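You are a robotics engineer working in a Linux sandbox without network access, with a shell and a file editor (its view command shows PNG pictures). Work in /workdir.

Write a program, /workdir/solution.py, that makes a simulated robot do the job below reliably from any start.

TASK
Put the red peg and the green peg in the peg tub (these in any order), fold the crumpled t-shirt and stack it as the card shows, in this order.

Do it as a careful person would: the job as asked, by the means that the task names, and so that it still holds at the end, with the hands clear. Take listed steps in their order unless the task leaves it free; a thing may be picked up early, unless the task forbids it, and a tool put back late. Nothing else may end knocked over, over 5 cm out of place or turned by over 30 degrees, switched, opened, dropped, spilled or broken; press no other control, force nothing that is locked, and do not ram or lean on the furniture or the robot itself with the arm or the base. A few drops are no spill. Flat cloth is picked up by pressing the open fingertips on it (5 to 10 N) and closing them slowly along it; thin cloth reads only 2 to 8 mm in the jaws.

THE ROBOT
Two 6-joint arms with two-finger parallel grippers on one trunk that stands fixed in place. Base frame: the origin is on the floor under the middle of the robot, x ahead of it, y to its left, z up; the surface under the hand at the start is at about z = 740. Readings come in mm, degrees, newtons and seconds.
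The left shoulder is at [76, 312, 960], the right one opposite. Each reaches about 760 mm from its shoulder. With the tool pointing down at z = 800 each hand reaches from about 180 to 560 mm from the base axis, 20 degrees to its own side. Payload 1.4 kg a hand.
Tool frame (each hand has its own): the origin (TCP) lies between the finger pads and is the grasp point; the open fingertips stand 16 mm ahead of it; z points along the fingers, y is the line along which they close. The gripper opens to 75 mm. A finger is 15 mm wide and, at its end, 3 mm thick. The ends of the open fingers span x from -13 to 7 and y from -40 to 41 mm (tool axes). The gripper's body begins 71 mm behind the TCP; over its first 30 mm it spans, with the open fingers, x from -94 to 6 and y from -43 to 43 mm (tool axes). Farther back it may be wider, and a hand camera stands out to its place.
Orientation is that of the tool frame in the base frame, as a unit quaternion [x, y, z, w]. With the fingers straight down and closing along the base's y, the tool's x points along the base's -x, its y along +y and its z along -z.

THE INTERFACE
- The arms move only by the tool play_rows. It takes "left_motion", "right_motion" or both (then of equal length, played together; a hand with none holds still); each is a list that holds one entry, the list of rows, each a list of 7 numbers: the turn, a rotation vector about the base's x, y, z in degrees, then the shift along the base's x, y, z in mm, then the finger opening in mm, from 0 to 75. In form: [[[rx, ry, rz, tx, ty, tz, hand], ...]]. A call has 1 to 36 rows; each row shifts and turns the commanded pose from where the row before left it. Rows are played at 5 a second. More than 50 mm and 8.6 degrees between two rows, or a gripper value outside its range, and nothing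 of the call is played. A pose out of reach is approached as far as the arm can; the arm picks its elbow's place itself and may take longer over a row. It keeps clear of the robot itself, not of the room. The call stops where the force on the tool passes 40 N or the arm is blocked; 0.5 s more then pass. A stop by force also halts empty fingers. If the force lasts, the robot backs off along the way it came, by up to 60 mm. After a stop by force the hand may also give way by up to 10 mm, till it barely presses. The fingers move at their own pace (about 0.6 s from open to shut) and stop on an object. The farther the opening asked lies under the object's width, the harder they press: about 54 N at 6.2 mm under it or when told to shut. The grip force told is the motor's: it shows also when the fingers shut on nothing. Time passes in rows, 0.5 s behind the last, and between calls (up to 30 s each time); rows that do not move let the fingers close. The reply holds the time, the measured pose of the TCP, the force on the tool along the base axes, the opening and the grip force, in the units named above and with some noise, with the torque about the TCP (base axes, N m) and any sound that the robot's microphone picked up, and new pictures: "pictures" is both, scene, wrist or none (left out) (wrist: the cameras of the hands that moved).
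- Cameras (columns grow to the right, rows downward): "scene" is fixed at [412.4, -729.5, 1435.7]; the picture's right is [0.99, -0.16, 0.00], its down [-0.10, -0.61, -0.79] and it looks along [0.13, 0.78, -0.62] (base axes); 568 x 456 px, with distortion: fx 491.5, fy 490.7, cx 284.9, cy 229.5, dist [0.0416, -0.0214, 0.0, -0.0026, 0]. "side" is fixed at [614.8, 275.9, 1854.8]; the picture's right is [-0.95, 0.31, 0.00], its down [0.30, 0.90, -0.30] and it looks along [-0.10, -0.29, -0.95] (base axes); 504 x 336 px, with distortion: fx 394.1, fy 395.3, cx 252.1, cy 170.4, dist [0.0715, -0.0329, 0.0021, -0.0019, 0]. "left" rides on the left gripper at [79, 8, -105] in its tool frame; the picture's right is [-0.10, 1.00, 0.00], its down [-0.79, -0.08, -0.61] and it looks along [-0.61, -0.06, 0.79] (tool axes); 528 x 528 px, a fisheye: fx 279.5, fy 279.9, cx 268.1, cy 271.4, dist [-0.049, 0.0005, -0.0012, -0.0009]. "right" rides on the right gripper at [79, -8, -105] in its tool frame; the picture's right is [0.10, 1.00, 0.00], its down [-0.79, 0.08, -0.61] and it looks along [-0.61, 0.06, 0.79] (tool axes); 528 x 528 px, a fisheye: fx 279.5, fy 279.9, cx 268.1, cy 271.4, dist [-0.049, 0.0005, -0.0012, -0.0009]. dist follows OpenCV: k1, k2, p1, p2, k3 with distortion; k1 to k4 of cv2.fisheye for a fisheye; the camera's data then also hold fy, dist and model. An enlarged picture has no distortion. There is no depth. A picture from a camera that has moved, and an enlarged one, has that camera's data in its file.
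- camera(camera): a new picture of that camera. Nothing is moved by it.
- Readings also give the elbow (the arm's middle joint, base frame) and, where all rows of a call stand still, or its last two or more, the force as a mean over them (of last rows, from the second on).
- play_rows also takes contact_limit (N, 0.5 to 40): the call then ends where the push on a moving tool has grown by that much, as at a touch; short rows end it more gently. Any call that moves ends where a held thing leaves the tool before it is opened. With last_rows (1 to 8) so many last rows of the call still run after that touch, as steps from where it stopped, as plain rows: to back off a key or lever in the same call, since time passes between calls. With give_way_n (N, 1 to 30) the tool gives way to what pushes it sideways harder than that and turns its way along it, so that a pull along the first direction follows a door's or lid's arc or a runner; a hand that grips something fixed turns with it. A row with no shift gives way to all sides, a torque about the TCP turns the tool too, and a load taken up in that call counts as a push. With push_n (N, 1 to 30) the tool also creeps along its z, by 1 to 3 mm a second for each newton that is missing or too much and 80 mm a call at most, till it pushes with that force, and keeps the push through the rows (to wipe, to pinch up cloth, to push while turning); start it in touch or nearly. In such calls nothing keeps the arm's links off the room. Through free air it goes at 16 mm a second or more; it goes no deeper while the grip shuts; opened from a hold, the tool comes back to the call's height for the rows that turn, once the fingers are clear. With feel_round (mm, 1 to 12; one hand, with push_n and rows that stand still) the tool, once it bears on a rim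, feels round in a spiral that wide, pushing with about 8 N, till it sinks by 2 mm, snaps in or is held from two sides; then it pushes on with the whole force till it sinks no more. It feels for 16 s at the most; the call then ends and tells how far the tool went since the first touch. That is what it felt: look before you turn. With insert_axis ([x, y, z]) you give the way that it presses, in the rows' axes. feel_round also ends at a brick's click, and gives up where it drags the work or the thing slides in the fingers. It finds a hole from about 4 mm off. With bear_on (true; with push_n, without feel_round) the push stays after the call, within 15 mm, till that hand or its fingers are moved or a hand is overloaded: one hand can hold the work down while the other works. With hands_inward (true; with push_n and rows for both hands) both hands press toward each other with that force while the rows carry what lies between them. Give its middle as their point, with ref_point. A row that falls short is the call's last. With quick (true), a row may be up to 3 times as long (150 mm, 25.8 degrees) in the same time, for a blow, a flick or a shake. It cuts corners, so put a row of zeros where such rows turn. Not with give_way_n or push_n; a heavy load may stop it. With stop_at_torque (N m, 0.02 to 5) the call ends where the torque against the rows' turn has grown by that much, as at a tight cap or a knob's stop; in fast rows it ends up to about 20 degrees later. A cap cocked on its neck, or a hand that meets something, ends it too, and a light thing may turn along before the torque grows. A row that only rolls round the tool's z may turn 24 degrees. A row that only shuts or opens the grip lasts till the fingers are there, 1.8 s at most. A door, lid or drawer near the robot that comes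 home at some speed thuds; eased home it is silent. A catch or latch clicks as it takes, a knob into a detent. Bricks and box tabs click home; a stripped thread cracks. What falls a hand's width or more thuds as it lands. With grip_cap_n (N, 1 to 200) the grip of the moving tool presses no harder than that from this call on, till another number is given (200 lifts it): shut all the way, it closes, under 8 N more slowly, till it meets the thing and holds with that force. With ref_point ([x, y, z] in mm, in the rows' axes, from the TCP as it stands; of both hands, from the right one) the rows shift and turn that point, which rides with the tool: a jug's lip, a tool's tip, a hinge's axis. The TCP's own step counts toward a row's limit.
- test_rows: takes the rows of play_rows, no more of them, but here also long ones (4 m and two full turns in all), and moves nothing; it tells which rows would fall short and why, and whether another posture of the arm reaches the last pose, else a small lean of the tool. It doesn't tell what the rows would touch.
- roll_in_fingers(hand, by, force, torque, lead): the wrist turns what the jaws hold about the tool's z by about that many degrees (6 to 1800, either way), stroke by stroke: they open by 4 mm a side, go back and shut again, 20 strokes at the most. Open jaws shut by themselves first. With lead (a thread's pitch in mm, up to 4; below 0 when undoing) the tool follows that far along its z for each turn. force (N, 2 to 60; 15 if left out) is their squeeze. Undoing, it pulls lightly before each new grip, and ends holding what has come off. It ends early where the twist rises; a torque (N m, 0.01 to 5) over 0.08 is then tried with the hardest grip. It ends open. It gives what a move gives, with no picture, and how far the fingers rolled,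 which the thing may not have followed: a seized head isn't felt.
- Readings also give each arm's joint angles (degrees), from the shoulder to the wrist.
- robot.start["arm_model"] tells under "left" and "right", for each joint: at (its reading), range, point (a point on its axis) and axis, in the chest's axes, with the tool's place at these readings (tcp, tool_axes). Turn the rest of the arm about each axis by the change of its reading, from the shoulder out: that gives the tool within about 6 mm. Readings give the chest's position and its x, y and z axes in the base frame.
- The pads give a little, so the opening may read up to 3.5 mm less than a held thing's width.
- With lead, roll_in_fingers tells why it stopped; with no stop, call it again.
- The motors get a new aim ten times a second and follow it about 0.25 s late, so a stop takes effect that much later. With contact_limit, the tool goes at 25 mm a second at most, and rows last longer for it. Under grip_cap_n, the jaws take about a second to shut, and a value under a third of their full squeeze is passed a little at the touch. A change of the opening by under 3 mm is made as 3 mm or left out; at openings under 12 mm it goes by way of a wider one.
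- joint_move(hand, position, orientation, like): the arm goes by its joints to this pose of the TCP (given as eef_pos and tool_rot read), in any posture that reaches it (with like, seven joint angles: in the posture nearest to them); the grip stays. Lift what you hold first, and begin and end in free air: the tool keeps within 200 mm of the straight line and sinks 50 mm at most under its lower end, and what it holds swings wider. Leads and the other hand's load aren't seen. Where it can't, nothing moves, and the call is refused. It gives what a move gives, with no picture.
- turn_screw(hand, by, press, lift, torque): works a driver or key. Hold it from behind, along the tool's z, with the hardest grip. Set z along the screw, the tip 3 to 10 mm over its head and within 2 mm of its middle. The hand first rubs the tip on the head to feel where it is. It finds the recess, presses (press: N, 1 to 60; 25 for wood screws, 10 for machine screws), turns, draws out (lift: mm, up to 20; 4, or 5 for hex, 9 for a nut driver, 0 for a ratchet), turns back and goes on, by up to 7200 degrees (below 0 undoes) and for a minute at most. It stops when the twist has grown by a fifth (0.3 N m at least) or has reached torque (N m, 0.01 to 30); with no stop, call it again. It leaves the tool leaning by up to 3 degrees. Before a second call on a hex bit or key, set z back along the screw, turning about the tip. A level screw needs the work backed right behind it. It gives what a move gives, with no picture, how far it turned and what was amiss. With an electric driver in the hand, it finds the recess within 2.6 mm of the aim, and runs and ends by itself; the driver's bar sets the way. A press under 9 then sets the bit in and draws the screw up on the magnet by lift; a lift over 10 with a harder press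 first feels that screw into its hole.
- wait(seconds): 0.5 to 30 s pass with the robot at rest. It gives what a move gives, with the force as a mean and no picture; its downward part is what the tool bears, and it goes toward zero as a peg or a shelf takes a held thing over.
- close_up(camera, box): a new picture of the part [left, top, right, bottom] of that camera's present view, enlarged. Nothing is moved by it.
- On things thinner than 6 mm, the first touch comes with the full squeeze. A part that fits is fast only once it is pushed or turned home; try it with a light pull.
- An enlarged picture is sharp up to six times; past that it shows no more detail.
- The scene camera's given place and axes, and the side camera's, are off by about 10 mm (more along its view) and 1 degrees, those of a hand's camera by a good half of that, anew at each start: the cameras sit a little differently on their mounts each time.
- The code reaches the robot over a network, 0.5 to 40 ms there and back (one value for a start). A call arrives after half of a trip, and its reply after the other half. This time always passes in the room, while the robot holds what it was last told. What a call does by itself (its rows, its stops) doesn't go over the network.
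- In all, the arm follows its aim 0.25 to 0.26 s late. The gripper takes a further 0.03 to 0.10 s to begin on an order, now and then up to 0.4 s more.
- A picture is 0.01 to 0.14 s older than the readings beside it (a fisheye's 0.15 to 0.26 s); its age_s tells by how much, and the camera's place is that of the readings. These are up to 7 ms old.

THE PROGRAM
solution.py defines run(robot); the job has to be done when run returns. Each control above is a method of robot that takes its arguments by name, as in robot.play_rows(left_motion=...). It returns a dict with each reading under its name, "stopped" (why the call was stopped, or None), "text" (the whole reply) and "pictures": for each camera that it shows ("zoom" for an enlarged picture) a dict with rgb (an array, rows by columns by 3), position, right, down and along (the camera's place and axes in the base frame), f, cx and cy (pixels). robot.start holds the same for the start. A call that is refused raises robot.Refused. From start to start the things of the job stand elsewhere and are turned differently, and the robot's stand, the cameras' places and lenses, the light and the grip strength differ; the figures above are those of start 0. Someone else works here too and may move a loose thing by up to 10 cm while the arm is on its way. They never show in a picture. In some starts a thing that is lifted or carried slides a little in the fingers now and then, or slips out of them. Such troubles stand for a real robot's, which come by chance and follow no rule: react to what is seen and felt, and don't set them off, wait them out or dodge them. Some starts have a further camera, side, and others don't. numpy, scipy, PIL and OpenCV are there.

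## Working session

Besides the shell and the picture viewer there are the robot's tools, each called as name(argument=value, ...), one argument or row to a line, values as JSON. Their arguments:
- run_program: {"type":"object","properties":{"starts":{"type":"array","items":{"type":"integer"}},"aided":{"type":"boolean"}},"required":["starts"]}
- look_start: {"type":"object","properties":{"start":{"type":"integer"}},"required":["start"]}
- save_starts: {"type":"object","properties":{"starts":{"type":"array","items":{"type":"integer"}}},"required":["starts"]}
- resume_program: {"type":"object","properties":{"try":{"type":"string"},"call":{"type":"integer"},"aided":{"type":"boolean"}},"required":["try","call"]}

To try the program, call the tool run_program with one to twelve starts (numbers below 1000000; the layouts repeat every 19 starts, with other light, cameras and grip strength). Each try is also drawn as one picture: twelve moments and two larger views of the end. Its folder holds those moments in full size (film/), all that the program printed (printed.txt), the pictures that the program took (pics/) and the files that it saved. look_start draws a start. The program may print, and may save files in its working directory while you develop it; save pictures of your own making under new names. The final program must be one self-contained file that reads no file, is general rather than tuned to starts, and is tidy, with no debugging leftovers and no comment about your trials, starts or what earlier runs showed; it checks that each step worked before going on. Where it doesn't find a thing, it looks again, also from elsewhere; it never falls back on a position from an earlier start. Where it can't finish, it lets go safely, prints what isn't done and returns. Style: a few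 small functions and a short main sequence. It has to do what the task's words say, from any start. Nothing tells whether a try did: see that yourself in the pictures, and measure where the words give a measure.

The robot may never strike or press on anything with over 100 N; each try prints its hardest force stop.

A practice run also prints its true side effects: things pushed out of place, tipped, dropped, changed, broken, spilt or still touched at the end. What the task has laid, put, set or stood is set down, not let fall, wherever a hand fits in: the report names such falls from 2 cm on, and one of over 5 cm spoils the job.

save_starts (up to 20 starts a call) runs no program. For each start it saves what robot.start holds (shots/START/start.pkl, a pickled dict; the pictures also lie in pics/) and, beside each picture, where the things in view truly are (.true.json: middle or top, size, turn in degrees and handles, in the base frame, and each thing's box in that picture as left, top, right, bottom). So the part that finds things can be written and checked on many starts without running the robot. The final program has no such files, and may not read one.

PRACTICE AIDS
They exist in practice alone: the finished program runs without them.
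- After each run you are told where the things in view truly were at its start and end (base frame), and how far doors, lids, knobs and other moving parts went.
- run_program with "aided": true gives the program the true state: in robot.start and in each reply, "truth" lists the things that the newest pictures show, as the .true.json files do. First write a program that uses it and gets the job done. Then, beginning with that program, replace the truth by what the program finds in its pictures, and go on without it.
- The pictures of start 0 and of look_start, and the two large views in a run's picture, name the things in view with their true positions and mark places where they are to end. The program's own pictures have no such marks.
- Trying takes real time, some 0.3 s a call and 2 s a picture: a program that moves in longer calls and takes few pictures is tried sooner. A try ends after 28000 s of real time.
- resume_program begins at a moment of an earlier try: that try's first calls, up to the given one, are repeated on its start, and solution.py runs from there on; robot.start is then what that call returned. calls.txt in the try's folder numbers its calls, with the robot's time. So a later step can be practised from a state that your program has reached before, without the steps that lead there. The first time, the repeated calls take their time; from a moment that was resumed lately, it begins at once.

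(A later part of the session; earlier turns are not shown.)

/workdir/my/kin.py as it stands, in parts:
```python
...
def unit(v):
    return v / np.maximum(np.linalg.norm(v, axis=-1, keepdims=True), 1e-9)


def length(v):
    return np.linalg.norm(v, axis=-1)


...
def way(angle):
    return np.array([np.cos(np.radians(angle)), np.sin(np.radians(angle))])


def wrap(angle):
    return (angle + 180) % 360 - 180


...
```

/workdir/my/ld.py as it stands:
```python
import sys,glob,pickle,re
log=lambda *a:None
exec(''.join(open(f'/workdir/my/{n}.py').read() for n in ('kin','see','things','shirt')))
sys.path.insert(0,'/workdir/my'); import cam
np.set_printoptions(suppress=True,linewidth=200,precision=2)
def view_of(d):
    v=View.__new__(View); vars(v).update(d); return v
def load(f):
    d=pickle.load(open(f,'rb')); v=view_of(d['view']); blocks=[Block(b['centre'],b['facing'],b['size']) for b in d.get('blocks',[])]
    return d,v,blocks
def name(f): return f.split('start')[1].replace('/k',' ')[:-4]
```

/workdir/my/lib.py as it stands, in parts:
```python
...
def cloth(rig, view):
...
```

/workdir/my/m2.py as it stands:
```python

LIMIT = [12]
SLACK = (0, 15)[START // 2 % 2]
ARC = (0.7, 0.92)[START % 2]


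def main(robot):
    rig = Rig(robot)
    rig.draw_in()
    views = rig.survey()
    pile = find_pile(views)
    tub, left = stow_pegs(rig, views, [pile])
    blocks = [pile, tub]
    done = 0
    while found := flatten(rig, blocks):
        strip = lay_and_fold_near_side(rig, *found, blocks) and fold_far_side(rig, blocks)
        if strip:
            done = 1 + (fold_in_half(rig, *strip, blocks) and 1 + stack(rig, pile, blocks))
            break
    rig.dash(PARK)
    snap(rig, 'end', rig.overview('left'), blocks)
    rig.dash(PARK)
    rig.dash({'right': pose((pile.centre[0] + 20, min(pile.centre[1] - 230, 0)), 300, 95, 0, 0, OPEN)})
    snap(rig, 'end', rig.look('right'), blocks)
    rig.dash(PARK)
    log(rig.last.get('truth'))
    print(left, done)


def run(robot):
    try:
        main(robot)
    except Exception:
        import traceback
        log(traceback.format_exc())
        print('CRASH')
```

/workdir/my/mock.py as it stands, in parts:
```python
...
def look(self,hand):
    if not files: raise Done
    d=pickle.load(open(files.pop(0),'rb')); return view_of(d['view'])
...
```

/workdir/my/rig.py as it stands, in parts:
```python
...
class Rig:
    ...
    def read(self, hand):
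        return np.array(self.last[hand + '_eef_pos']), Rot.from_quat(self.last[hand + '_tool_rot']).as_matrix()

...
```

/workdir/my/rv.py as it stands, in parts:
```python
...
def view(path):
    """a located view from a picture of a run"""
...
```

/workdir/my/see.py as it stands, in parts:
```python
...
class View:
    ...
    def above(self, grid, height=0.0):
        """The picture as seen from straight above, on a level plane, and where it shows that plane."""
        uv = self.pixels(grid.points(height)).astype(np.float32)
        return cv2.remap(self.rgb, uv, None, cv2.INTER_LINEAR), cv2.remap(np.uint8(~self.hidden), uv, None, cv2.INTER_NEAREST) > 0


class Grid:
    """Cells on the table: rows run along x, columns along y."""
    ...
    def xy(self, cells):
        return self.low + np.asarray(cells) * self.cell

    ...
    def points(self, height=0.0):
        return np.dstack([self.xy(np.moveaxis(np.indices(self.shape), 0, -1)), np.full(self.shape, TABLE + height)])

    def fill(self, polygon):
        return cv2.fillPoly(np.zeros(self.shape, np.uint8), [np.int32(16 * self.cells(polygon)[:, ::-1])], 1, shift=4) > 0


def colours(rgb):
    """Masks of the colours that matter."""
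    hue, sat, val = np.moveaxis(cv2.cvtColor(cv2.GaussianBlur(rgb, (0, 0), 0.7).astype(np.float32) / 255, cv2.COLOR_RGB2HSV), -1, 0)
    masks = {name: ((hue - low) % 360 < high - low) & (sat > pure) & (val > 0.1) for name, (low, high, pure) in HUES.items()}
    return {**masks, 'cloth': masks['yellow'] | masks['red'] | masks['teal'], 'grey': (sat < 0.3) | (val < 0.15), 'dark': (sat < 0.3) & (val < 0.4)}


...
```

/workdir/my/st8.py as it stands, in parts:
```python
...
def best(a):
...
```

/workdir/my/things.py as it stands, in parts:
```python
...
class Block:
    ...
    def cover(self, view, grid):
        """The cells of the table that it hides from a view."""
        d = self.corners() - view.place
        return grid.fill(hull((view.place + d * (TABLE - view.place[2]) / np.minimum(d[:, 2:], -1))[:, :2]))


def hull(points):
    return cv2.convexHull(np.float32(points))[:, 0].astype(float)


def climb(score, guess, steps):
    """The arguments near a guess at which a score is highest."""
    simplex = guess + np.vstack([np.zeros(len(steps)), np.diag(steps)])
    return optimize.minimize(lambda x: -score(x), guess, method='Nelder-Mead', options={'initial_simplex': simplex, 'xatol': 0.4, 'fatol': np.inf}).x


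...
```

```bash
cd /workdir; cp my/shirt.py my/old/shirt_035.py; cp my/spread.py my/old/spread_035.py; cp my/fold.py my/old/fold_035.py; cp my/m2.py my/old/m2_035.py
cat > my/shirt.py <<'E'


# ---------------------------------------------------------------- seeing the shirt

WORK = Grid((100, -800), (800, 400), 2.0)
HALF = np.array([(158, 0), (164, 256), (205, 250), (235, 340), (139, 397), (53, 438), (0, 420)])
WHOLE = np.r_[HALF, HALF[-2::-1] * (-1, 1)]
YOKELESS_HALF = np.array([(152, 0), (160, 210), (245, 265), (240, 295), (150, 300), (0, 312)])
SHAPES = {'flat': (WHOLE, -90, (358, -335)),
          'yokeless': (np.r_[YOKELESS_HALF, YOKELESS_HALF[::-1] * (-1, 1)], 180, (310, -390)),
          'diagonal': (WHOLE, -38, (310, -375)),
          'mirrored': (WHOLE, 38, (310, -405))}
CLEAR_OF_HOLD = 325


class Flat:
    """Where the shirt lies if it is flat. Its own axes: u from its middle to the left of the way it faces, v from its hem."""

    def __init__(self, x):
        self.x, self.facing = x, wrap(x[2])
        self.axes = np.array([way(x[2] + 90), way(x[2])])
        self.hem = x[:2] - 215 * self.axes[1]

    def place(self, uv):
        return self.hem + np.asarray(uv) @ self.axes

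    def own(self, xy):
        return (xy - self.hem) @ self.axes.T


class Shirt:
    """The loose shirt as a view shows it."""

    def __init__(self, view, blocks):
        rgb, seen = view.above(WORK, 3)
        masks = colours(rgb)
        for block in blocks:
            seen &= ~ndimage.binary_dilation(block.cover(view, WORK), iterations=6)
        parts, count = ndimage.label(ndimage.binary_opening(ndimage.binary_closing(masks['cloth'] & seen, iterations=2)))
        self.mask = ndimage.binary_fill_holes(parts == np.argmax([0, *ndimage.sum(masks['yellow'], parts, range(1, count + 1))])) & (count > 0)
        self.evidence = np.where(self.mask, 1, np.where(seen & ~masks['dark'], -1, -0.3))
        self.places = WORK.xy(np.argwhere(self.mask))
        self.area = len(self.places) * WORK.cell ** 2
        self.shows_print = (self.mask & masks['teal']).sum() * WORK.cell ** 2 > 100

    def around(self, place):
        return self.places[length(self.places - place) < 40]

    def inward(self, place):
        """The way from a place on the outline into the cloth."""
        return unit(self.around(place).mean(0) - place)

    def bluntness(self, place):
        """The share of a place's surroundings that is cloth."""
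        return len(self.around(place)) * WORK.cell ** 2 / (np.pi * 40 ** 2)

    def tips(self, toward):
        """The corners of the outline, those farthest in a direction and the sharp ones first."""
        return sorted(hull(self.places), key=lambda place: 200 * self.bluntness(place) - place @ toward)

    def fit(self, outline, guess, region):
        """The share of the cloth in a region that doesn't match an outline, and where near a guess that matches best."""
        evidence = self.evidence * region
        flat = Flat(climb(lambda x: evidence[WORK.fill(Flat(x).place(outline))].sum(), guess, (15, 15, 8)))
        return (WORK.fill(flat.place(outline)) != self.mask)[region].sum() / max(1, (self.mask & region).sum()), flat

    def recognise(self):
        """The name of the shape that it lies in (None if it is none of the known ones), how ill it fits, and where."""
        region = WORK.points()[..., 0] > CLEAR_OF_HOLD
        fits = {shape: self.fit(outline, np.r_[middle[0], self.places[:, 1].mean(), facing], region) for shape, (outline, facing, middle) in SHAPES.items()}
        shape = min(fits, key=lambda shape: fits[shape][0] + (abs(wrap(fits[shape][1].facing - SHAPES[shape][1])) > 22))
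        log('fit', shape, round(fits[shape][1].facing), '%.3f' % fits[shape][0], self.shows_print)  # dev
        return shape if fits[shape][0] < 0.22 else None, *fits[shape]

    def near(self, flat, uv):
        """Where the shirt lies, judged by its outline around one of its places alone."""
        return self.fit(WHOLE, flat.x, length(WORK.points()[..., :2] - flat.place(uv)) < 125)[1]

    def corner(self, place, outward):
        """The outline's corner near a place that sticks out farthest in a direction."""
        gaps = length(self.places - place)
        near = self.places[gaps < gaps.min() + 70]
        return near[(near @ outward).argmax()]

    def sides(self, flat, vs, axis=1):
        """The lowest and the highest u of the outline at each of these v, or with axis 0 the other way round."""
        own = flat.own(self.places)
        return np.array([np.percentile(band, (0, 100)) if len(band := own[abs(own[:, axis] - v) < 4, 1 - axis]) else (0, 0) for v in vs])
E
cat > /tmp/t.py <<'E'
exec(open('/workdir/my/ld.py').read())
import time
fs=sorted(glob.glob('/workdir/runs/035_start*/k*look.pkl')+glob.glob('/workdir/runs/035_start*/k*near.pkl')+glob.glob('/workdir/runs/033_start*/k*near.pkl')+glob.glob('/workdir/runs/033_start*/k*look.pkl'))
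out=[]
for f in fs:
    d,v,b=load(f); s=Shirt(v,b); t=d['truth']
    if not t: continue
    shape,mis,flat=s.recognise()
    P=np.array(t['own_corners']+[t['neck']])[:,:2]; N=['H1','H2','S1','S2','N']
    L,R=s.tips(way(90))[0],s.tips(way(-90))[0]
    who=lambda q:(lambda n,g:n if g<45 else n.lower())(N[length(P-q).argmin()],length(P-q).min())
    extra=''
    if shape in('flat','diagonal'):
        loc=s.near(flat,(70,400)); extra='N glob %s loc %s face %.0f %.0f'%(flat.own(P[4]).round(),loc.own(P[4]).round(),flat.facing,loc.facing)
    if mis<0.32: out.append((str(shape),mis,f[14:17]+' '+name(f),who(L)+'-'+who(R),round(flat.facing),flat.x[:2].round(),extra))
for o in sorted(out,key=lambda o:o[:2]): print(o[0],'%.3f'%o[1],*o[2:])
print(len(fs))
E
time python3 /tmp/t.py
```

```text
None 0.225 035 1 08_near H1-s2 40 [ 276. -333.] 
None 0.228 033 4 04_look S1-S2 -23 [ 203. -384.] 
None 0.229 035 10 03_look H1-n 105 [ 222. -405.] 
None 0.230 035 0 03_look S2-S1 -18 [ 202. -437.] 
None 0.233 035 18 04_look S1-h1 -34 [ 208. -401.] 
None 0.233 035 18 07_look S1-h1 -68 [ 238. -407.] 
None 0.234 033 1 03_look S2-S1 -19 [ 207. -413.] 
None 0.235 035 5 08_look H2-S2 -169 [ 195. -297.] 
None 0.236 035 13 10_look N-H1 95 [ 189. -469.] 
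None 0.236 033 2 02_look h1-S1 177 [ 183. -245.] 
None 0.237 033 4 08_look H2-S2 -172 [ 190. -402.] 
None 0.239 033 10 03_look H1-S1 95 [ 213. -420.] 
None 0.241 033 7 03_look H1-S1 108 [ 205. -446.] 
None 0.241 033 0 05_look H2-s2 -165 [ 218. -418.] 
None 0.243 033 6 03_look h1-S1 179 [ 201. -422.] 
None 0.243 035 13 08_look S1-H1 17 [ 220. -377.] 
None 0.245 035 7 03_look S2-S1 -22 [ 204. -409.] 
None 0.245 035 13 04_look N-H1 -17 [ 201. -431.] 
None 0.247 035 18 06_look S1-h1 -21 [ 229. -415.] 
None 0.248 033 2 05_look S2-S1 -79 [ 269. -343.] 
None 0.248 035 14 03_look S2-S1 -174 [ 229. -432.] 
None 0.250 033 5 01_look h2-h1 53 [ 231. -235.] 
None 0.252 035 14 08_look n-H1 175 [ 180. -340.] 
None 0.252 035 5 01_look h2-h1 54 [ 230. -237.] 
None 0.252 033 6 07_look S1-S2 -100 [ 242. -318.] 
None 0.253 033 4 06_look H1-N -82 [ 261. -376.] 
None 0.254 033 6 05_look S2-h2 -98 [ 221. -331.] 
None 0.254 035 2 09_look S2-S1 -176 [ 201. -430.] 
None 0.255 033 8 01_look h2-h1 46 [ 219. -148.] 
None 0.256 033 3 05_look H1-S1 -89 [ 249. -345.] 
None 0.261 035 10 08_look S1-h1 -28 [ 202. -414.] 
None 0.264 033 2 07_look H1-S1 -109 [ 228. -334.] 
None 0.269 035 13 12_look H1-n -169 [ 191. -427.] 
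None 0.270 033 5 06_look H1-N 166 [ 250. -385.] 
None 0.276 033 3 09_look H2-S2 -165 [ 205. -328.] 
None 0.276 035 1 03_look S2-S1 -177 [ 186. -408.] 
None 0.278 035 17 03_look H1-S1 179 [ 205. -421.] 
None 0.280 035 11 03_look S2-S1 -24 [ 201. -384.] 
None 0.282 033 0 09_look S1-H1 -180 [ 189. -378.] 
None 0.282 033 7 07_look S2-H2 -96 [ 216. -362.] 
None 0.285 035 10 12_look H2-S2 -163 [ 201. -306.] 
None 0.286 033 0 07_look S2-h2 176 [ 178. -342.] 
None 0.287 035 14 10_look S1-H1 -166 [ 188. -375.] 
None 0.289 033 1 07_look S2-S1 -169 [ 212. -353.] 
None 0.289 035 2 07_look H1-S1 -29 [ 176. -372.] 
None 0.291 033 3 03_look S2-S1 -178 [ 199. -409.] 
None 0.291 035 14 12_look H2-S2 -37 [ 233. -396.] 
None 0.294 033 5 05_look H1-n -174 [ 189. -407.] 
None 0.295 035 5 06_look S1-S2 180 [ 199. -408.] 
None 0.296 035 15 05_look H1-S1 -106 [ 243. -399.] 
None 0.296 035 18 01_look h2-h1 57 [ 234. -159.] 
None 0.296 033 1 09_look H1-S1 -110 [ 225. -326.] 
None 0.296 033 5 07_look S1-S2 179 [ 204. -375.] 
None 0.296 035 10 10_look S1-S2 173 [ 189. -423.] 
None 0.301 035 2 05_look H1-S1 -174 [ 189. -282.] 
None 0.303 033 0 03_look H1-n -105 [ 237. -430.] 
None 0.307 033 0 04_look H1-n -19 [ 218. -412.] 
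None 0.312 033 7 04_look H1-S1 90 [ 197. -439.] 
None 0.313 035 7 05_look H1-S1 -170 [ 196. -311.] 
None 0.318 035 7 07_look H1-S1 173 [ 193. -378.] 
None 0.318 033 5 09_look H2-S2 178 [ 187. -352.] 
diagonal 0.027 033 2 04_look H1-S1 -25 [ 270. -363.] N glob [ -4. 422.] loc [ -2. 423.] face -25 -26
diagonal 0.031 033 12 04_look H1-S1 -38 [ 307. -402.] N glob [ -5. 424.] loc [  0. 425.] face -38 -39
diagonal 0.031 033 2 08_look H1-S1 -42 [ 289. -386.] N glob [ -2. 421.] loc [ -4. 422.] face -42 -42
diagonal 0.032 033 10 09_look H2-S2 -42 [ 293. -387.] N glob [  5. 427.] loc [ 12. 425.] face -42 -42
diagonal 0.033 035 5 10_look H2-S2 -35 [ 296. -372.] N glob [  1. 428.] loc [ 12. 424.] face -35 -36
diagonal 0.034 033 4 09_look H2-S2 -39 [ 311. -380.] N glob [  5. 431.] loc [  9. 430.] face -39 -41
diagonal 0.035 035 15 06_look H1-S1 -41 [ 283. -387.] N glob [  1. 425.] loc [  7. 425.] face -41 -42
diagonal 0.035 035 5 11_look H2-S2 -34 [ 300. -369.] N glob [ -2. 425.] loc [ 16. 424.] face -34 -38
diagonal 0.036 035 17 07_look H2-S2 -42 [ 304. -381.] N glob [  3. 433.] loc [ 14. 428.] face -42 -43
diagonal 0.036 035 2 08_look H1-S1 -47 [ 269. -393.] N glob [-11. 422.] loc [-10. 425.] face -47 -48
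diagonal 0.038 035 5 09_look H2-S2 -34 [ 294. -378.] N glob [ -3. 426.] loc [ 15. 425.] face -34 -37
diagonal 0.040 035 0 06_look H1-S1 -33 [ 287. -391.] N glob [-14. 409.] loc [-10. 419.] face -33 -37
diagonal 0.042 033 16 04_look H1-S1 -45 [ 292. -398.] N glob [ -1. 426.] loc [  3. 425.] face -45 -45
diagonal 0.042 035 11 06_look H1-S1 -43 [ 281. -390.] N glob [ -9. 416.] loc [-10. 419.] face -43 -45
diagonal 0.044 035 2 06_look H1-S1 -37 [ 256. -369.] N glob [ -5. 420.] loc [ -3. 423.] face -37 -38
diagonal 0.045 033 3 06_look H1-S1 -40 [ 292. -398.] N glob [  0. 422.] loc [  6. 425.] face -40 -42
diagonal 0.046 035 2 12_look H1-S1 -39 [ 282. -383.] N glob [ -2. 416.] loc [ -7. 421.] face -39 -40
diagonal 0.047 035 7 08_look H1-S1 -36 [ 283. -372.] N glob [ -1. 427.] loc [  7. 429.] face -36 -38
diagonal 0.050 033 8 04_look H1-S1 -37 [ 321. -391.] N glob [  9. 430.] loc [ 16. 429.] face -37 -41
diagonal 0.050 035 1 06_look H1-S1 -42 [ 289. -396.] N glob [ -5. 417.] loc [ -4. 421.] face -42 -45
diagonal 0.051 033 1 06_look H1-S1 -39 [ 269. -378.] N glob [ -2. 420.] loc [ -2. 423.] face -39 -40
diagonal 0.053 035 7 06_look H1-S1 -35 [ 254. -369.] N glob [ -2. 428.] loc [  5. 429.] face -35 -37
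diagonal 0.054 035 14 06_look H1-S1 -40 [ 291. -397.] N glob [ -0. 421.] loc [ -2. 428.] face -40 -43
diagonal 0.056 033 6 04_look h1-S1 -32 [ 285. -381.] N glob [ -0. 422.] loc [  7. 426.] face -32 -36
diagonal 0.072 035 18 10_look S1-S2 -3 [ 249. -412.] N glob [  2. 431.] loc [ 12. 431.] face -3 -6
diagonal 0.113 035 10 04_look H1-n -38 [ 246. -354.] N glob [-172.  360.] loc [-182.  354.] face -38 -36
diagonal 0.123 033 0 02_look h1-S1 -18 [ 195. -275.] N glob [-73. 351.] loc [-41. 336.] face -18 -19
diagonal 0.126 033 6 02_look h1-S1 -18 [ 193. -296.] N glob [-58. 357.] loc [-35. 347.] face -18 -19
diagonal 0.131 033 8 03_look H1-s1 -14 [ 229. -451.] N glob [ 72. 415.] loc [ 37. 414.] face -14 -15
diagonal 0.142 035 18 05_look S1-h1 -44 [ 197. -299.] N glob [192. 325.] loc [179. 348.] face -44 -33
diagonal 0.167 033 4 07_look H1-n -28 [ 227. -393.] N glob [-149.  385.] loc [-91. 451.] face -28 -49
diagonal 0.170 035 2 03_look S2-S1 -8 [ 218. -429.] N glob [ -5. 363.] loc [-17. 375.] face -8 -10
diagonal 0.171 035 17 06_look H2-S2 0 [ 214. -374.] N glob [-38. 323.] loc [-51. 332.] face -0 -9
diagonal 0.179 033 3 07_look S1-S2 3 [ 206. -403.] N glob [-18. 416.] loc [-14. 429.] face 3 -10
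diagonal 0.181 035 10 06_look s1-h1 -20 [ 219. -418.] N glob [155. 269.] loc [119. 276.] face -20 -20
diagonal 0.193 033 10 04_look S1-H1 -29 [ 237. -428.] N glob [220. 338.] loc [203. 356.] face -29 -26
diagonal 0.201 035 15 03_look S2-S1 -20 [ 221. -438.] N glob [ 33. 329.] loc [ 23. 337.] face -20 -20
diagonal 0.201 033 0 06_look H2-s2 -35 [ 190. -401.] N glob [-44. 416.] loc [  2. 422.] face -35 -44
diagonal 0.201 035 13 11_look N-H1 -44 [ 180. -257.] N glob [122. 207.] loc [152. 199.] face -44 -43
diagonal 0.202 035 18 03_look h1-S1 -22 [ 239. -413.] N glob [-15. 354.] loc [-42. 364.] face -22 -23
diagonal 0.207 035 5 03_look h1-S1 -26 [ 227. -397.] N glob [ 34. 330.] loc [ 14. 338.] face -26 -24
diagonal 0.207 035 17 04_look S1-H1 -24 [ 216. -397.] N glob [220. 361.] loc [194. 382.] face -24 -21
diagonal 0.209 033 2 09_look H2-S2 -19 [ 198. -419.] N glob [ -9. 300.] loc [-32. 309.] face -19 -16
flat 0.047 033 5 04_look H2-N -107 [ 304. -374.] N glob [  2. 410.] loc [ 49. 433.] face -107 -125
flat 0.061 033 16 06_near H2-n -88 [ 380. -338.] N glob [ 37. 414.] loc [ 21. 417.] face -88 -87
flat 0.067 033 8 06_near h1-n -91 [ 376. -334.] N glob [ 47. 404.] loc [ 13. 418.] face -91 -85
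flat 0.087 035 15 08_near H2-n -76 [ 359. -336.] N glob [  2. 401.] loc [  9. 421.] face -76 -87
flat 0.123 035 2 14_near H2-N -81 [ 349. -344.] N glob [  5. 383.] loc [ 13. 422.] face -81 -97
flat 0.129 035 0 05_look H1-S1 -2 [ 219. -327.] N glob [-169.  317.] loc [-129.  311.] face -2 -5
flat 0.133 035 14 09_look n-H1 -97 [ 291. -335.] N glob [-44.  37.] loc [-26.  29.] face -97 -101
flat 0.136 033 7 05_look H2-N -86 [ 239. -335.] N glob [ 91. 415.] loc [219. 314.] face -86 169
flat 0.141 033 12 03_look H1-S1 -2 [ 223. -429.] N glob [  3. 357.] loc [  7. 363.] face -2 -8
flat 0.145 035 13 05_look N-H1 -102 [ 258. -347.] N glob [-24.  34.] loc [-205.  187.] face -102 -139
flat 0.147 035 5 13_look H1-n -79 [ 353. -319.] N glob [-23. 368.] loc [ 37. 415.] face -79 -102
flat 0.154 033 12 06_near H2-s2 -88 [ 384. -318.] N glob [ 36. 363.] loc [104. 390.] face -88 -122
flat 0.158 035 13 06_look S2-H2 -2 [ 236. -446.] N glob [118. 355.] loc [119. 357.] face -2 -6
flat 0.182 035 7 10_near H2-n -79 [ 359. -410.] N glob [  6. 366.] loc [ 62. 399.] face -79 -103
flat 0.188 033 7 09_look S1-H1 -89 [ 237. -374.] N glob [ 46. 166.] loc [-14. 409.] face -89 168
flat 0.197 035 11 02_look s2-S1 -106 [ 247. -296.] N glob [108. 212.] loc [219. 284.] face -106 -143
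mirrored 0.031 035 13 07_look S2-H2 45 [ 325. -409.] 
mirrored 0.034 035 14 11_look S1-H1 40 [ 306. -408.] 
mirrored 0.037 035 5 05_look S1-h1 27 [ 279. -403.] 
mirrored 0.039 035 13 09_look S1-H1 36 [ 255. -409.] 
mirrored 0.040 035 17 05_look S1-H1 36 [ 319. -406.] 
mirrored 0.042 033 6 06_look S2-h2 31 [ 259. -452.] 
mirrored 0.042 035 18 09_look S1-h1 41 [ 294. -416.] 
mirrored 0.067 033 7 08_look S2-h2 32 [ 257. -434.] 
mirrored 0.069 035 10 09_look S1-H1 49 [ 301. -364.] 
mirrored 0.069 033 10 05_look S1-H1 37 [ 310. -385.] 
mirrored 0.081 033 7 06_look H2-n 99 [ 252. -411.] 
mirrored 0.082 033 0 08_look S2-H2 31 [ 250. -427.] 
mirrored 0.091 033 6 01_look h2-h1 51 [ 187. -290.] 
mirrored 0.135 033 12 02_look h1-S1 25 [ 180. -264.] 
mirrored 0.143 035 1 02_look h1-S1 33 [ 209. -253.] 
mirrored 0.166 033 1 02_look h1-S1 31 [ 214. -257.] 
mirrored 0.179 035 11 08_near h1-n 32 [ 317. -342.] 
mirrored 0.185 033 16 03_look H1-S1 87 [ 247. -410.] 
mirrored 0.195 035 0 08_near H2-n 37 [ 317. -357.] 
mirrored 0.196 035 10 05_look h1-N 98 [ 234. -432.] 
mirrored 0.197 035 13 03_look H1-S1 91 [ 252. -406.] 
mirrored 0.218 035 18 02_look h1-S1 59 [ 218. -280.] 
yokeless 0.018 033 2 06_look S2-S1 179 [ 330. -376.] 
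yokeless 0.025 035 2 10_look S2-S1 177 [ 311. -393.] 
yokeless 0.028 035 14 04_look S2-S1 -178 [ 328. -406.] 
yokeless 0.028 033 3 04_look S2-S1 -179 [ 333. -421.] 
yokeless 0.029 035 1 04_look S2-S1 178 [ 339. -409.] 
yokeless 0.034 035 10 11_look S1-S2 -177 [ 336. -388.] 
yokeless 0.035 033 4 05_look S1-S2 -180 [ 349. -357.] 
yokeless 0.035 035 11 04_look S2-S1 179 [ 342. -394.] 
yokeless 0.036 035 2 04_look S2-S1 180 [ 286. -398.] 
yokeless 0.038 035 15 04_look S2-S1 -178 [ 335. -370.] 
yokeless 0.039 033 5 08_look S1-S2 -179 [ 332. -395.] 
yokeless 0.040 033 1 04_look S2-S1 174 [ 331. -415.] 
yokeless 0.041 033 3 08_look S1-S2 178 [ 342. -406.] 
yokeless 0.041 035 0 04_look S2-S1 -172 [ 287. -350.] 
yokeless 0.042 033 10 07_look S2-S1 -177 [ 342. -388.] 
yokeless 0.045 033 1 08_look S2-S1 174 [ 353. -391.] 
yokeless 0.047 035 18 11_look S1-S2 180 [ 327. -394.] 
yokeless 0.047 033 6 08_look S1-S2 -180 [ 357. -415.] 
yokeless 0.050 035 5 07_look S1-S2 180 [ 340. -396.] 
yokeless 0.055 035 7 04_look S2-S1 178 [ 350. -390.] 
yokeless 0.071 033 8 02_look h1-s1 -160 [ 212. -288.] 
yokeless 0.078 035 10 02_look h1-N -167 [ 186. -304.] 
yokeless 0.092 035 14 02_look h1-S1 -169 [ 182. -292.] 
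yokeless 0.094 033 5 02_look h1-n -170 [ 187. -295.] 
yokeless 0.099 035 17 02_look h1-S1 -169 [ 186. -325.] 
yokeless 0.130 033 7 02_look h1-S1 -173 [ 191. -350.] 
yokeless 0.155 033 3 02_look h1-S1 -164 [ 206. -315.] 
yokeless 0.157 035 13 02_look h1-S1 -160 [ 214. -299.] 
yokeless 0.163 035 15 02_look h1-S1 -162 [ 200. -300.] 
yokeless 0.169 033 10 02_look h1-S1 -166 [ 181. -303.] 
yokeless 0.172 035 2 02_look h1-S1 -160 [ 213. -308.] 
yokeless 0.178 033 16 02_look h1-S1 -160 [ 223. -285.] 
yokeless 0.188 035 17 09_near h2-S1 -169 [ 318. -337.] 
yokeless 0.191 035 5 02_look h1-S1 -173 [ 182. -310.] 
yokeless 0.192 033 10 06_look S2-S1 -163 [ 210. -412.] 
yokeless 0.201 035 0 02_look h1-S1 -162 [ 217. -277.] 
yokeless 0.201 033 4 02_look h1-S1 -159 [ 207. -317.] 
yokeless 0.209 033 4 03_look S2-S1 -176 [ 215. -455.] 
yokeless 0.213 035 7 02_look h1-S1 -174 [ 197. -360.] 
yokeless 0.220 033 10 08_look H2-S2 -170 [ 203. -418.] 
214
real	0m19.075s
user	0m18.181s
sys	0m1.296s
```

```bash
cd /workdir; python3 - <<'E'
import re
s=open('my/shirt.py').read()
a=s.index('SHAPES = {'); b=s.index('class Flat')
s=s[:a]+'''SHAPES = {'flat': (WHOLE, -90), 'diagonal': (WHOLE, -38), 'mirrored': (WHOLE, 38), 'yokeless': (np.r_[YOKELESS_HALF, YOKELESS_HALF[::-1] * (-1, 1)], 180)}
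FAR_SLEEVE = ((150, 235), (300, 235), (300, 460), (125, 460))
CLEAR_OF_HOLD = WORK.points()[..., 0] > 325


'''+s[b:]
a=s.index('    def recognise'); b=s.index('    def corner')
s=s[:a]+'''    def recognise(self):
        """The name of the shape that it lies in (None if it is none of the known ones), how ill it fits, and where."""
        found = [(0.13, None, None)]
        for shape, (outline, facing) in SHAPES.items():
            misfit, flat = self.fit(outline, np.r_[320, self.places[:, 1].mean(), facing], CLEAR_OF_HOLD)
            if shape == 'flat':
                misfit, flat = self.fit(outline, flat.x, CLEAR_OF_HOLD & ~WORK.fill(flat.place(FAR_SLEEVE)))
            if flat.x[0] > 248 and abs(wrap(flat.facing - facing)) < 22:
                found.append((misfit, shape, flat))
        misfit, shape, flat = min(found, key=lambda fit: fit[0])
        log('fit', shape, flat and flat.x, '%.3f' % misfit, self.shows_print)  # dev
        return shape, misfit, flat

'''+s[b:]
open('my/shirt.py','w').write(s)
E
cat > /tmp/t.py <<'E'
exec(open('/workdir/my/ld.py').read())
import time
fs=sorted(glob.glob('/workdir/runs/035_start*/k*look.pkl')+glob.glob('/workdir/runs/035_start*/k*near.pkl')+glob.glob('/workdir/runs/033_start*/k*near.pkl')+glob.glob('/workdir/runs/033_start*/k*look.pkl'))
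out=[]
for f in fs:
    d,v,b=load(f); s=Shirt(v,b); t=d['truth']
    if not t: continue
    shape,mis,flat=s.recognise()
    P=np.array(t['own_corners']+[t['neck']])[:,:2]; N=['H1','H2','S1','S2','N']
    L,R=s.tips(way(90))[0],s.tips(way(-90))[0]
    who=lambda q:(lambda n,g:n if g<45 else n.lower())(N[length(P-q).argmin()],length(P-q).min())
    if shape and (mis>0.06 or shape=='flat') or not shape and 'near' in f: out.append((str(shape),mis,f[14:17]+' '+name(f),who(L)+'-'+who(R),flat and flat.x.round(),flat and flat.own(P[4]).round()))
for o in sorted(out,key=lambda o:o[:2]): print(o[0],'%.3f'%o[1],*o[2:])
E
python3 /tmp/t.py;  H=3 G="(170,-760),(680,0)" python3 my/show.py 2.2 5 'runs/033_start5/k04*' 'runs/033_start7/k06*' 'runs/035_start10/k04*' 'runs/033_start16/k06*' 'runs/033_start4/k06*'
```

```text
None 0.130 033 12 06_near H2-s2 None None
None 0.130 035 0 08_near H2-n None None
None 0.130 035 1 08_near H1-s2 None None
None 0.130 035 11 08_near h1-n None None
None 0.130 035 7 10_near H2-n None None
flat 0.023 033 5 04_look H2-N [ 301. -371. -109.] [ 11. 412.]
flat 0.028 033 16 06_near H2-n [ 389. -338.  -86.] [ 20. 415.]
flat 0.032 033 4 03_look S2-S1 [ 268. -473.  -88.] [128. 232.]
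flat 0.041 033 5 09_look H2-S2 [ 250. -336.  -80.] [ 70. 349.]
flat 0.045 035 18 12_look H2-S2 [ 268. -344.  -77.] [ 75. 380.]
flat 0.046 033 8 06_near h1-n [ 385. -338.  -87.] [ 26. 403.]
flat 0.052 033 3 05_look H1-S1 [ 259. -340.  -83.] [ 28. 410.]
flat 0.053 035 1 05_look H1-S1 [ 253. -327.  -85.] [100. 387.]
flat 0.055 033 1 05_look H1-S1 [ 261. -351.  -81.] [ 77. 379.]
flat 0.055 033 6 03_look h1-S1 [ 255. -463.  -90.] [159. 177.]
flat 0.057 033 4 06_look H1-N [ 277. -381.  -74.] [100. 408.]
flat 0.058 035 10 12_look H2-S2 [ 268. -349.  -76.] [ 49. 369.]
flat 0.059 033 10 04_look S1-H1 [ 267. -468. -108.] [121.  -6.]
flat 0.059 035 15 08_near H2-n [ 356. -332.  -75.] [  1. 405.]
flat 0.060 035 5 06_look S1-S2 [ 253. -424.  -91.] [157. 190.]
flat 0.063 035 7 05_look H1-S1 [ 257. -349.  -81.] [103. 338.]
flat 0.064 035 2 03_look S2-S1 [ 256. -427.  -91.] [107. 240.]
flat 0.073 033 3 09_look H2-S2 [ 260. -338.  -77.] [ 79. 319.]
flat 0.074 035 18 03_look h1-S1 [ 275. -436. -105.] [ 95. 234.]
flat 0.077 033 3 03_look S2-S1 [ 251. -434.  -89.] [137. 230.]
flat 0.078 035 14 03_look S2-S1 [ 289. -473.  -84.] [165. 199.]
flat 0.083 035 13 05_look N-H1 [ 263. -349. -100.] [-21.  32.]
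flat 0.085 035 10 05_look h1-N [ 250. -439. -101.] [111. 397.]
flat 0.086 035 18 06_look S1-h1 [ 269. -468.  -93.] [158.  83.]
flat 0.087 033 0 05_look H2-s2 [ 253. -347.  -78.] [-17. 380.]
flat 0.089 035 11 05_look H1-S1 [ 277. -391.  -78.] [ 37. 344.]
flat 0.093 035 17 04_look S1-H1 [ 252. -426. -104.] [142.   5.]
flat 0.094 035 18 10_look S1-S2 [ 308. -444.  -79.] [158. 225.]
flat 0.095 033 2 05_look S2-S1 [ 295. -346.  -72.] [161. 245.]
flat 0.096 035 18 08_look S1-H1 [ 282. -449.  -73.] [138.  45.]
flat 0.096 033 6 07_look S1-S2 [ 267. -341.  -84.] [160. 226.]
flat 0.101 033 7 06_look H2-n [ 253. -404. -108.] [ 89. 401.]
flat 0.102 035 13 08_look S1-H1 [ 256. -341.  -80.] [ 89. 184.]
flat 0.104 033 16 03_look H1-S1 [ 256. -416. -110.] [106. 293.]
flat 0.107 035 2 14_near H2-N [ 344. -330.  -82.] [ 12. 397.]
flat 0.111 035 17 03_look H1-S1 [ 258. -449.  -88.] [167. 193.]
flat 0.117 035 5 13_look H1-n [ 336. -300.  -83.] [  2. 390.]
flat 0.119 035 17 09_near h2-S1 [ 344. -347.  -97.] [ 85. 363.]
flat 0.125 033 0 03_look H1-n [ 266. -462.  -92.] [136. 370.]
flat 0.127 035 14 09_look n-H1 [ 295. -332. -101.] [-61.  45.]
flat 0.128 035 2 09_look S2-S1 [ 260. -463.  -83.] [154. 219.]
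mirrored 0.067 033 7 08_look S2-h2 [ 257. -434.   31.] [ 14. 435.]
mirrored 0.068 035 10 09_look S1-H1 [ 302. -364.   49.] [  9. 422.]
mirrored 0.069 033 10 05_look S1-H1 [ 312. -385.   36.] [ 14. 445.]
```

View /workdir/my/a.png

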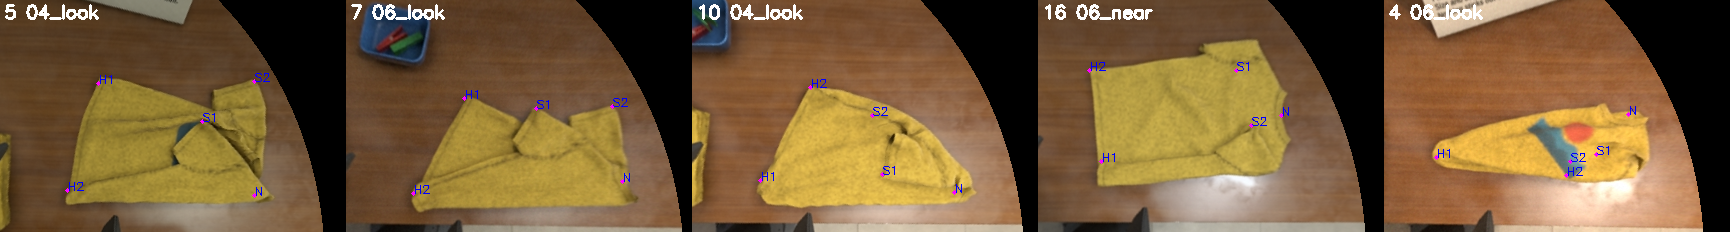

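```bash
cd /workdir; python3 - <<'E'
s=open('my/shirt.py').read()
s=s.replace("if flat.x[0] > 248 and abs(wrap(flat.facing - facing)) < 22:","if self.area > 76000 and flat.x[0] > 240 and abs(wrap(flat.facing - facing)) < 22:")
s=s.replace("'%.3f' % misfit, self.shows_print)","'%.3f' % misfit, self.shows_print, self.area)")
open('my/shirt.py','w').write(s)
E
sed -i 's/flat and flat.own(P\[4\]).round())/flat and flat.own(P[4]).round(),s.area)/; s/(mis>0.06 or shape==.flat.)/(mis>0.06 or shape=="flat" or s.area<85000)/' /tmp/t.py; python3 /tmp/t.py
```

```text
None 0.130 033 12 06_near H2-s2 None None 106552.0
None 0.130 035 0 08_near H2-n None None 93108.0
None 0.130 035 1 08_near H1-s2 None None 74972.0
None 0.130 035 11 08_near h1-n None None 91064.0
None 0.130 035 7 10_near H2-n None None 95904.0
diagonal 0.117 035 10 04_look H1-n [ 246. -357.  -37.] [-173.  354.] 88304.0
flat 0.023 033 5 04_look H2-N [ 301. -371. -109.] [ 11. 412.] 105784.0
flat 0.028 033 16 06_near H2-n [ 389. -338.  -86.] [ 20. 415.] 114008.0
flat 0.046 033 8 06_near h1-n [ 385. -338.  -87.] [ 26. 403.] 122556.0
flat 0.059 035 15 08_near H2-n [ 356. -332.  -75.] [  1. 405.] 104916.0
flat 0.078 035 14 03_look S2-S1 [ 289. -473.  -84.] [165. 199.] 77016.0
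flat 0.083 035 13 05_look N-H1 [ 263. -349. -100.] [-21.  32.] 81836.0
flat 0.094 035 18 10_look S1-S2 [ 308. -444.  -79.] [158. 225.] 76268.0
flat 0.101 033 7 06_look H2-n [ 253. -404. -108.] [ 89. 401.] 91808.0
flat 0.107 035 2 14_near H2-N [ 344. -330.  -82.] [ 12. 397.] 97004.0
flat 0.117 035 5 13_look H1-n [ 336. -300.  -83.] [  2. 390.] 99336.0
flat 0.119 035 17 09_near h2-S1 [ 344. -347.  -97.] [ 85. 363.] 95040.0
flat 0.127 035 14 09_look n-H1 [ 295. -332. -101.] [-61.  45.] 99444.0
mirrored 0.067 033 7 08_look S2-h2 [ 257. -434.   31.] [ 14. 435.] 88560.0
mirrored 0.068 035 10 09_look S1-H1 [ 302. -364.   49.] [  9. 422.] 88264.0
mirrored 0.069 033 10 05_look S1-H1 [ 312. -385.   36.] [ 14. 445.] 87948.0
mirrored 0.085 033 0 08_look S2-H2 [ 248. -424.   30.] [  9. 424.] 85456.0
```

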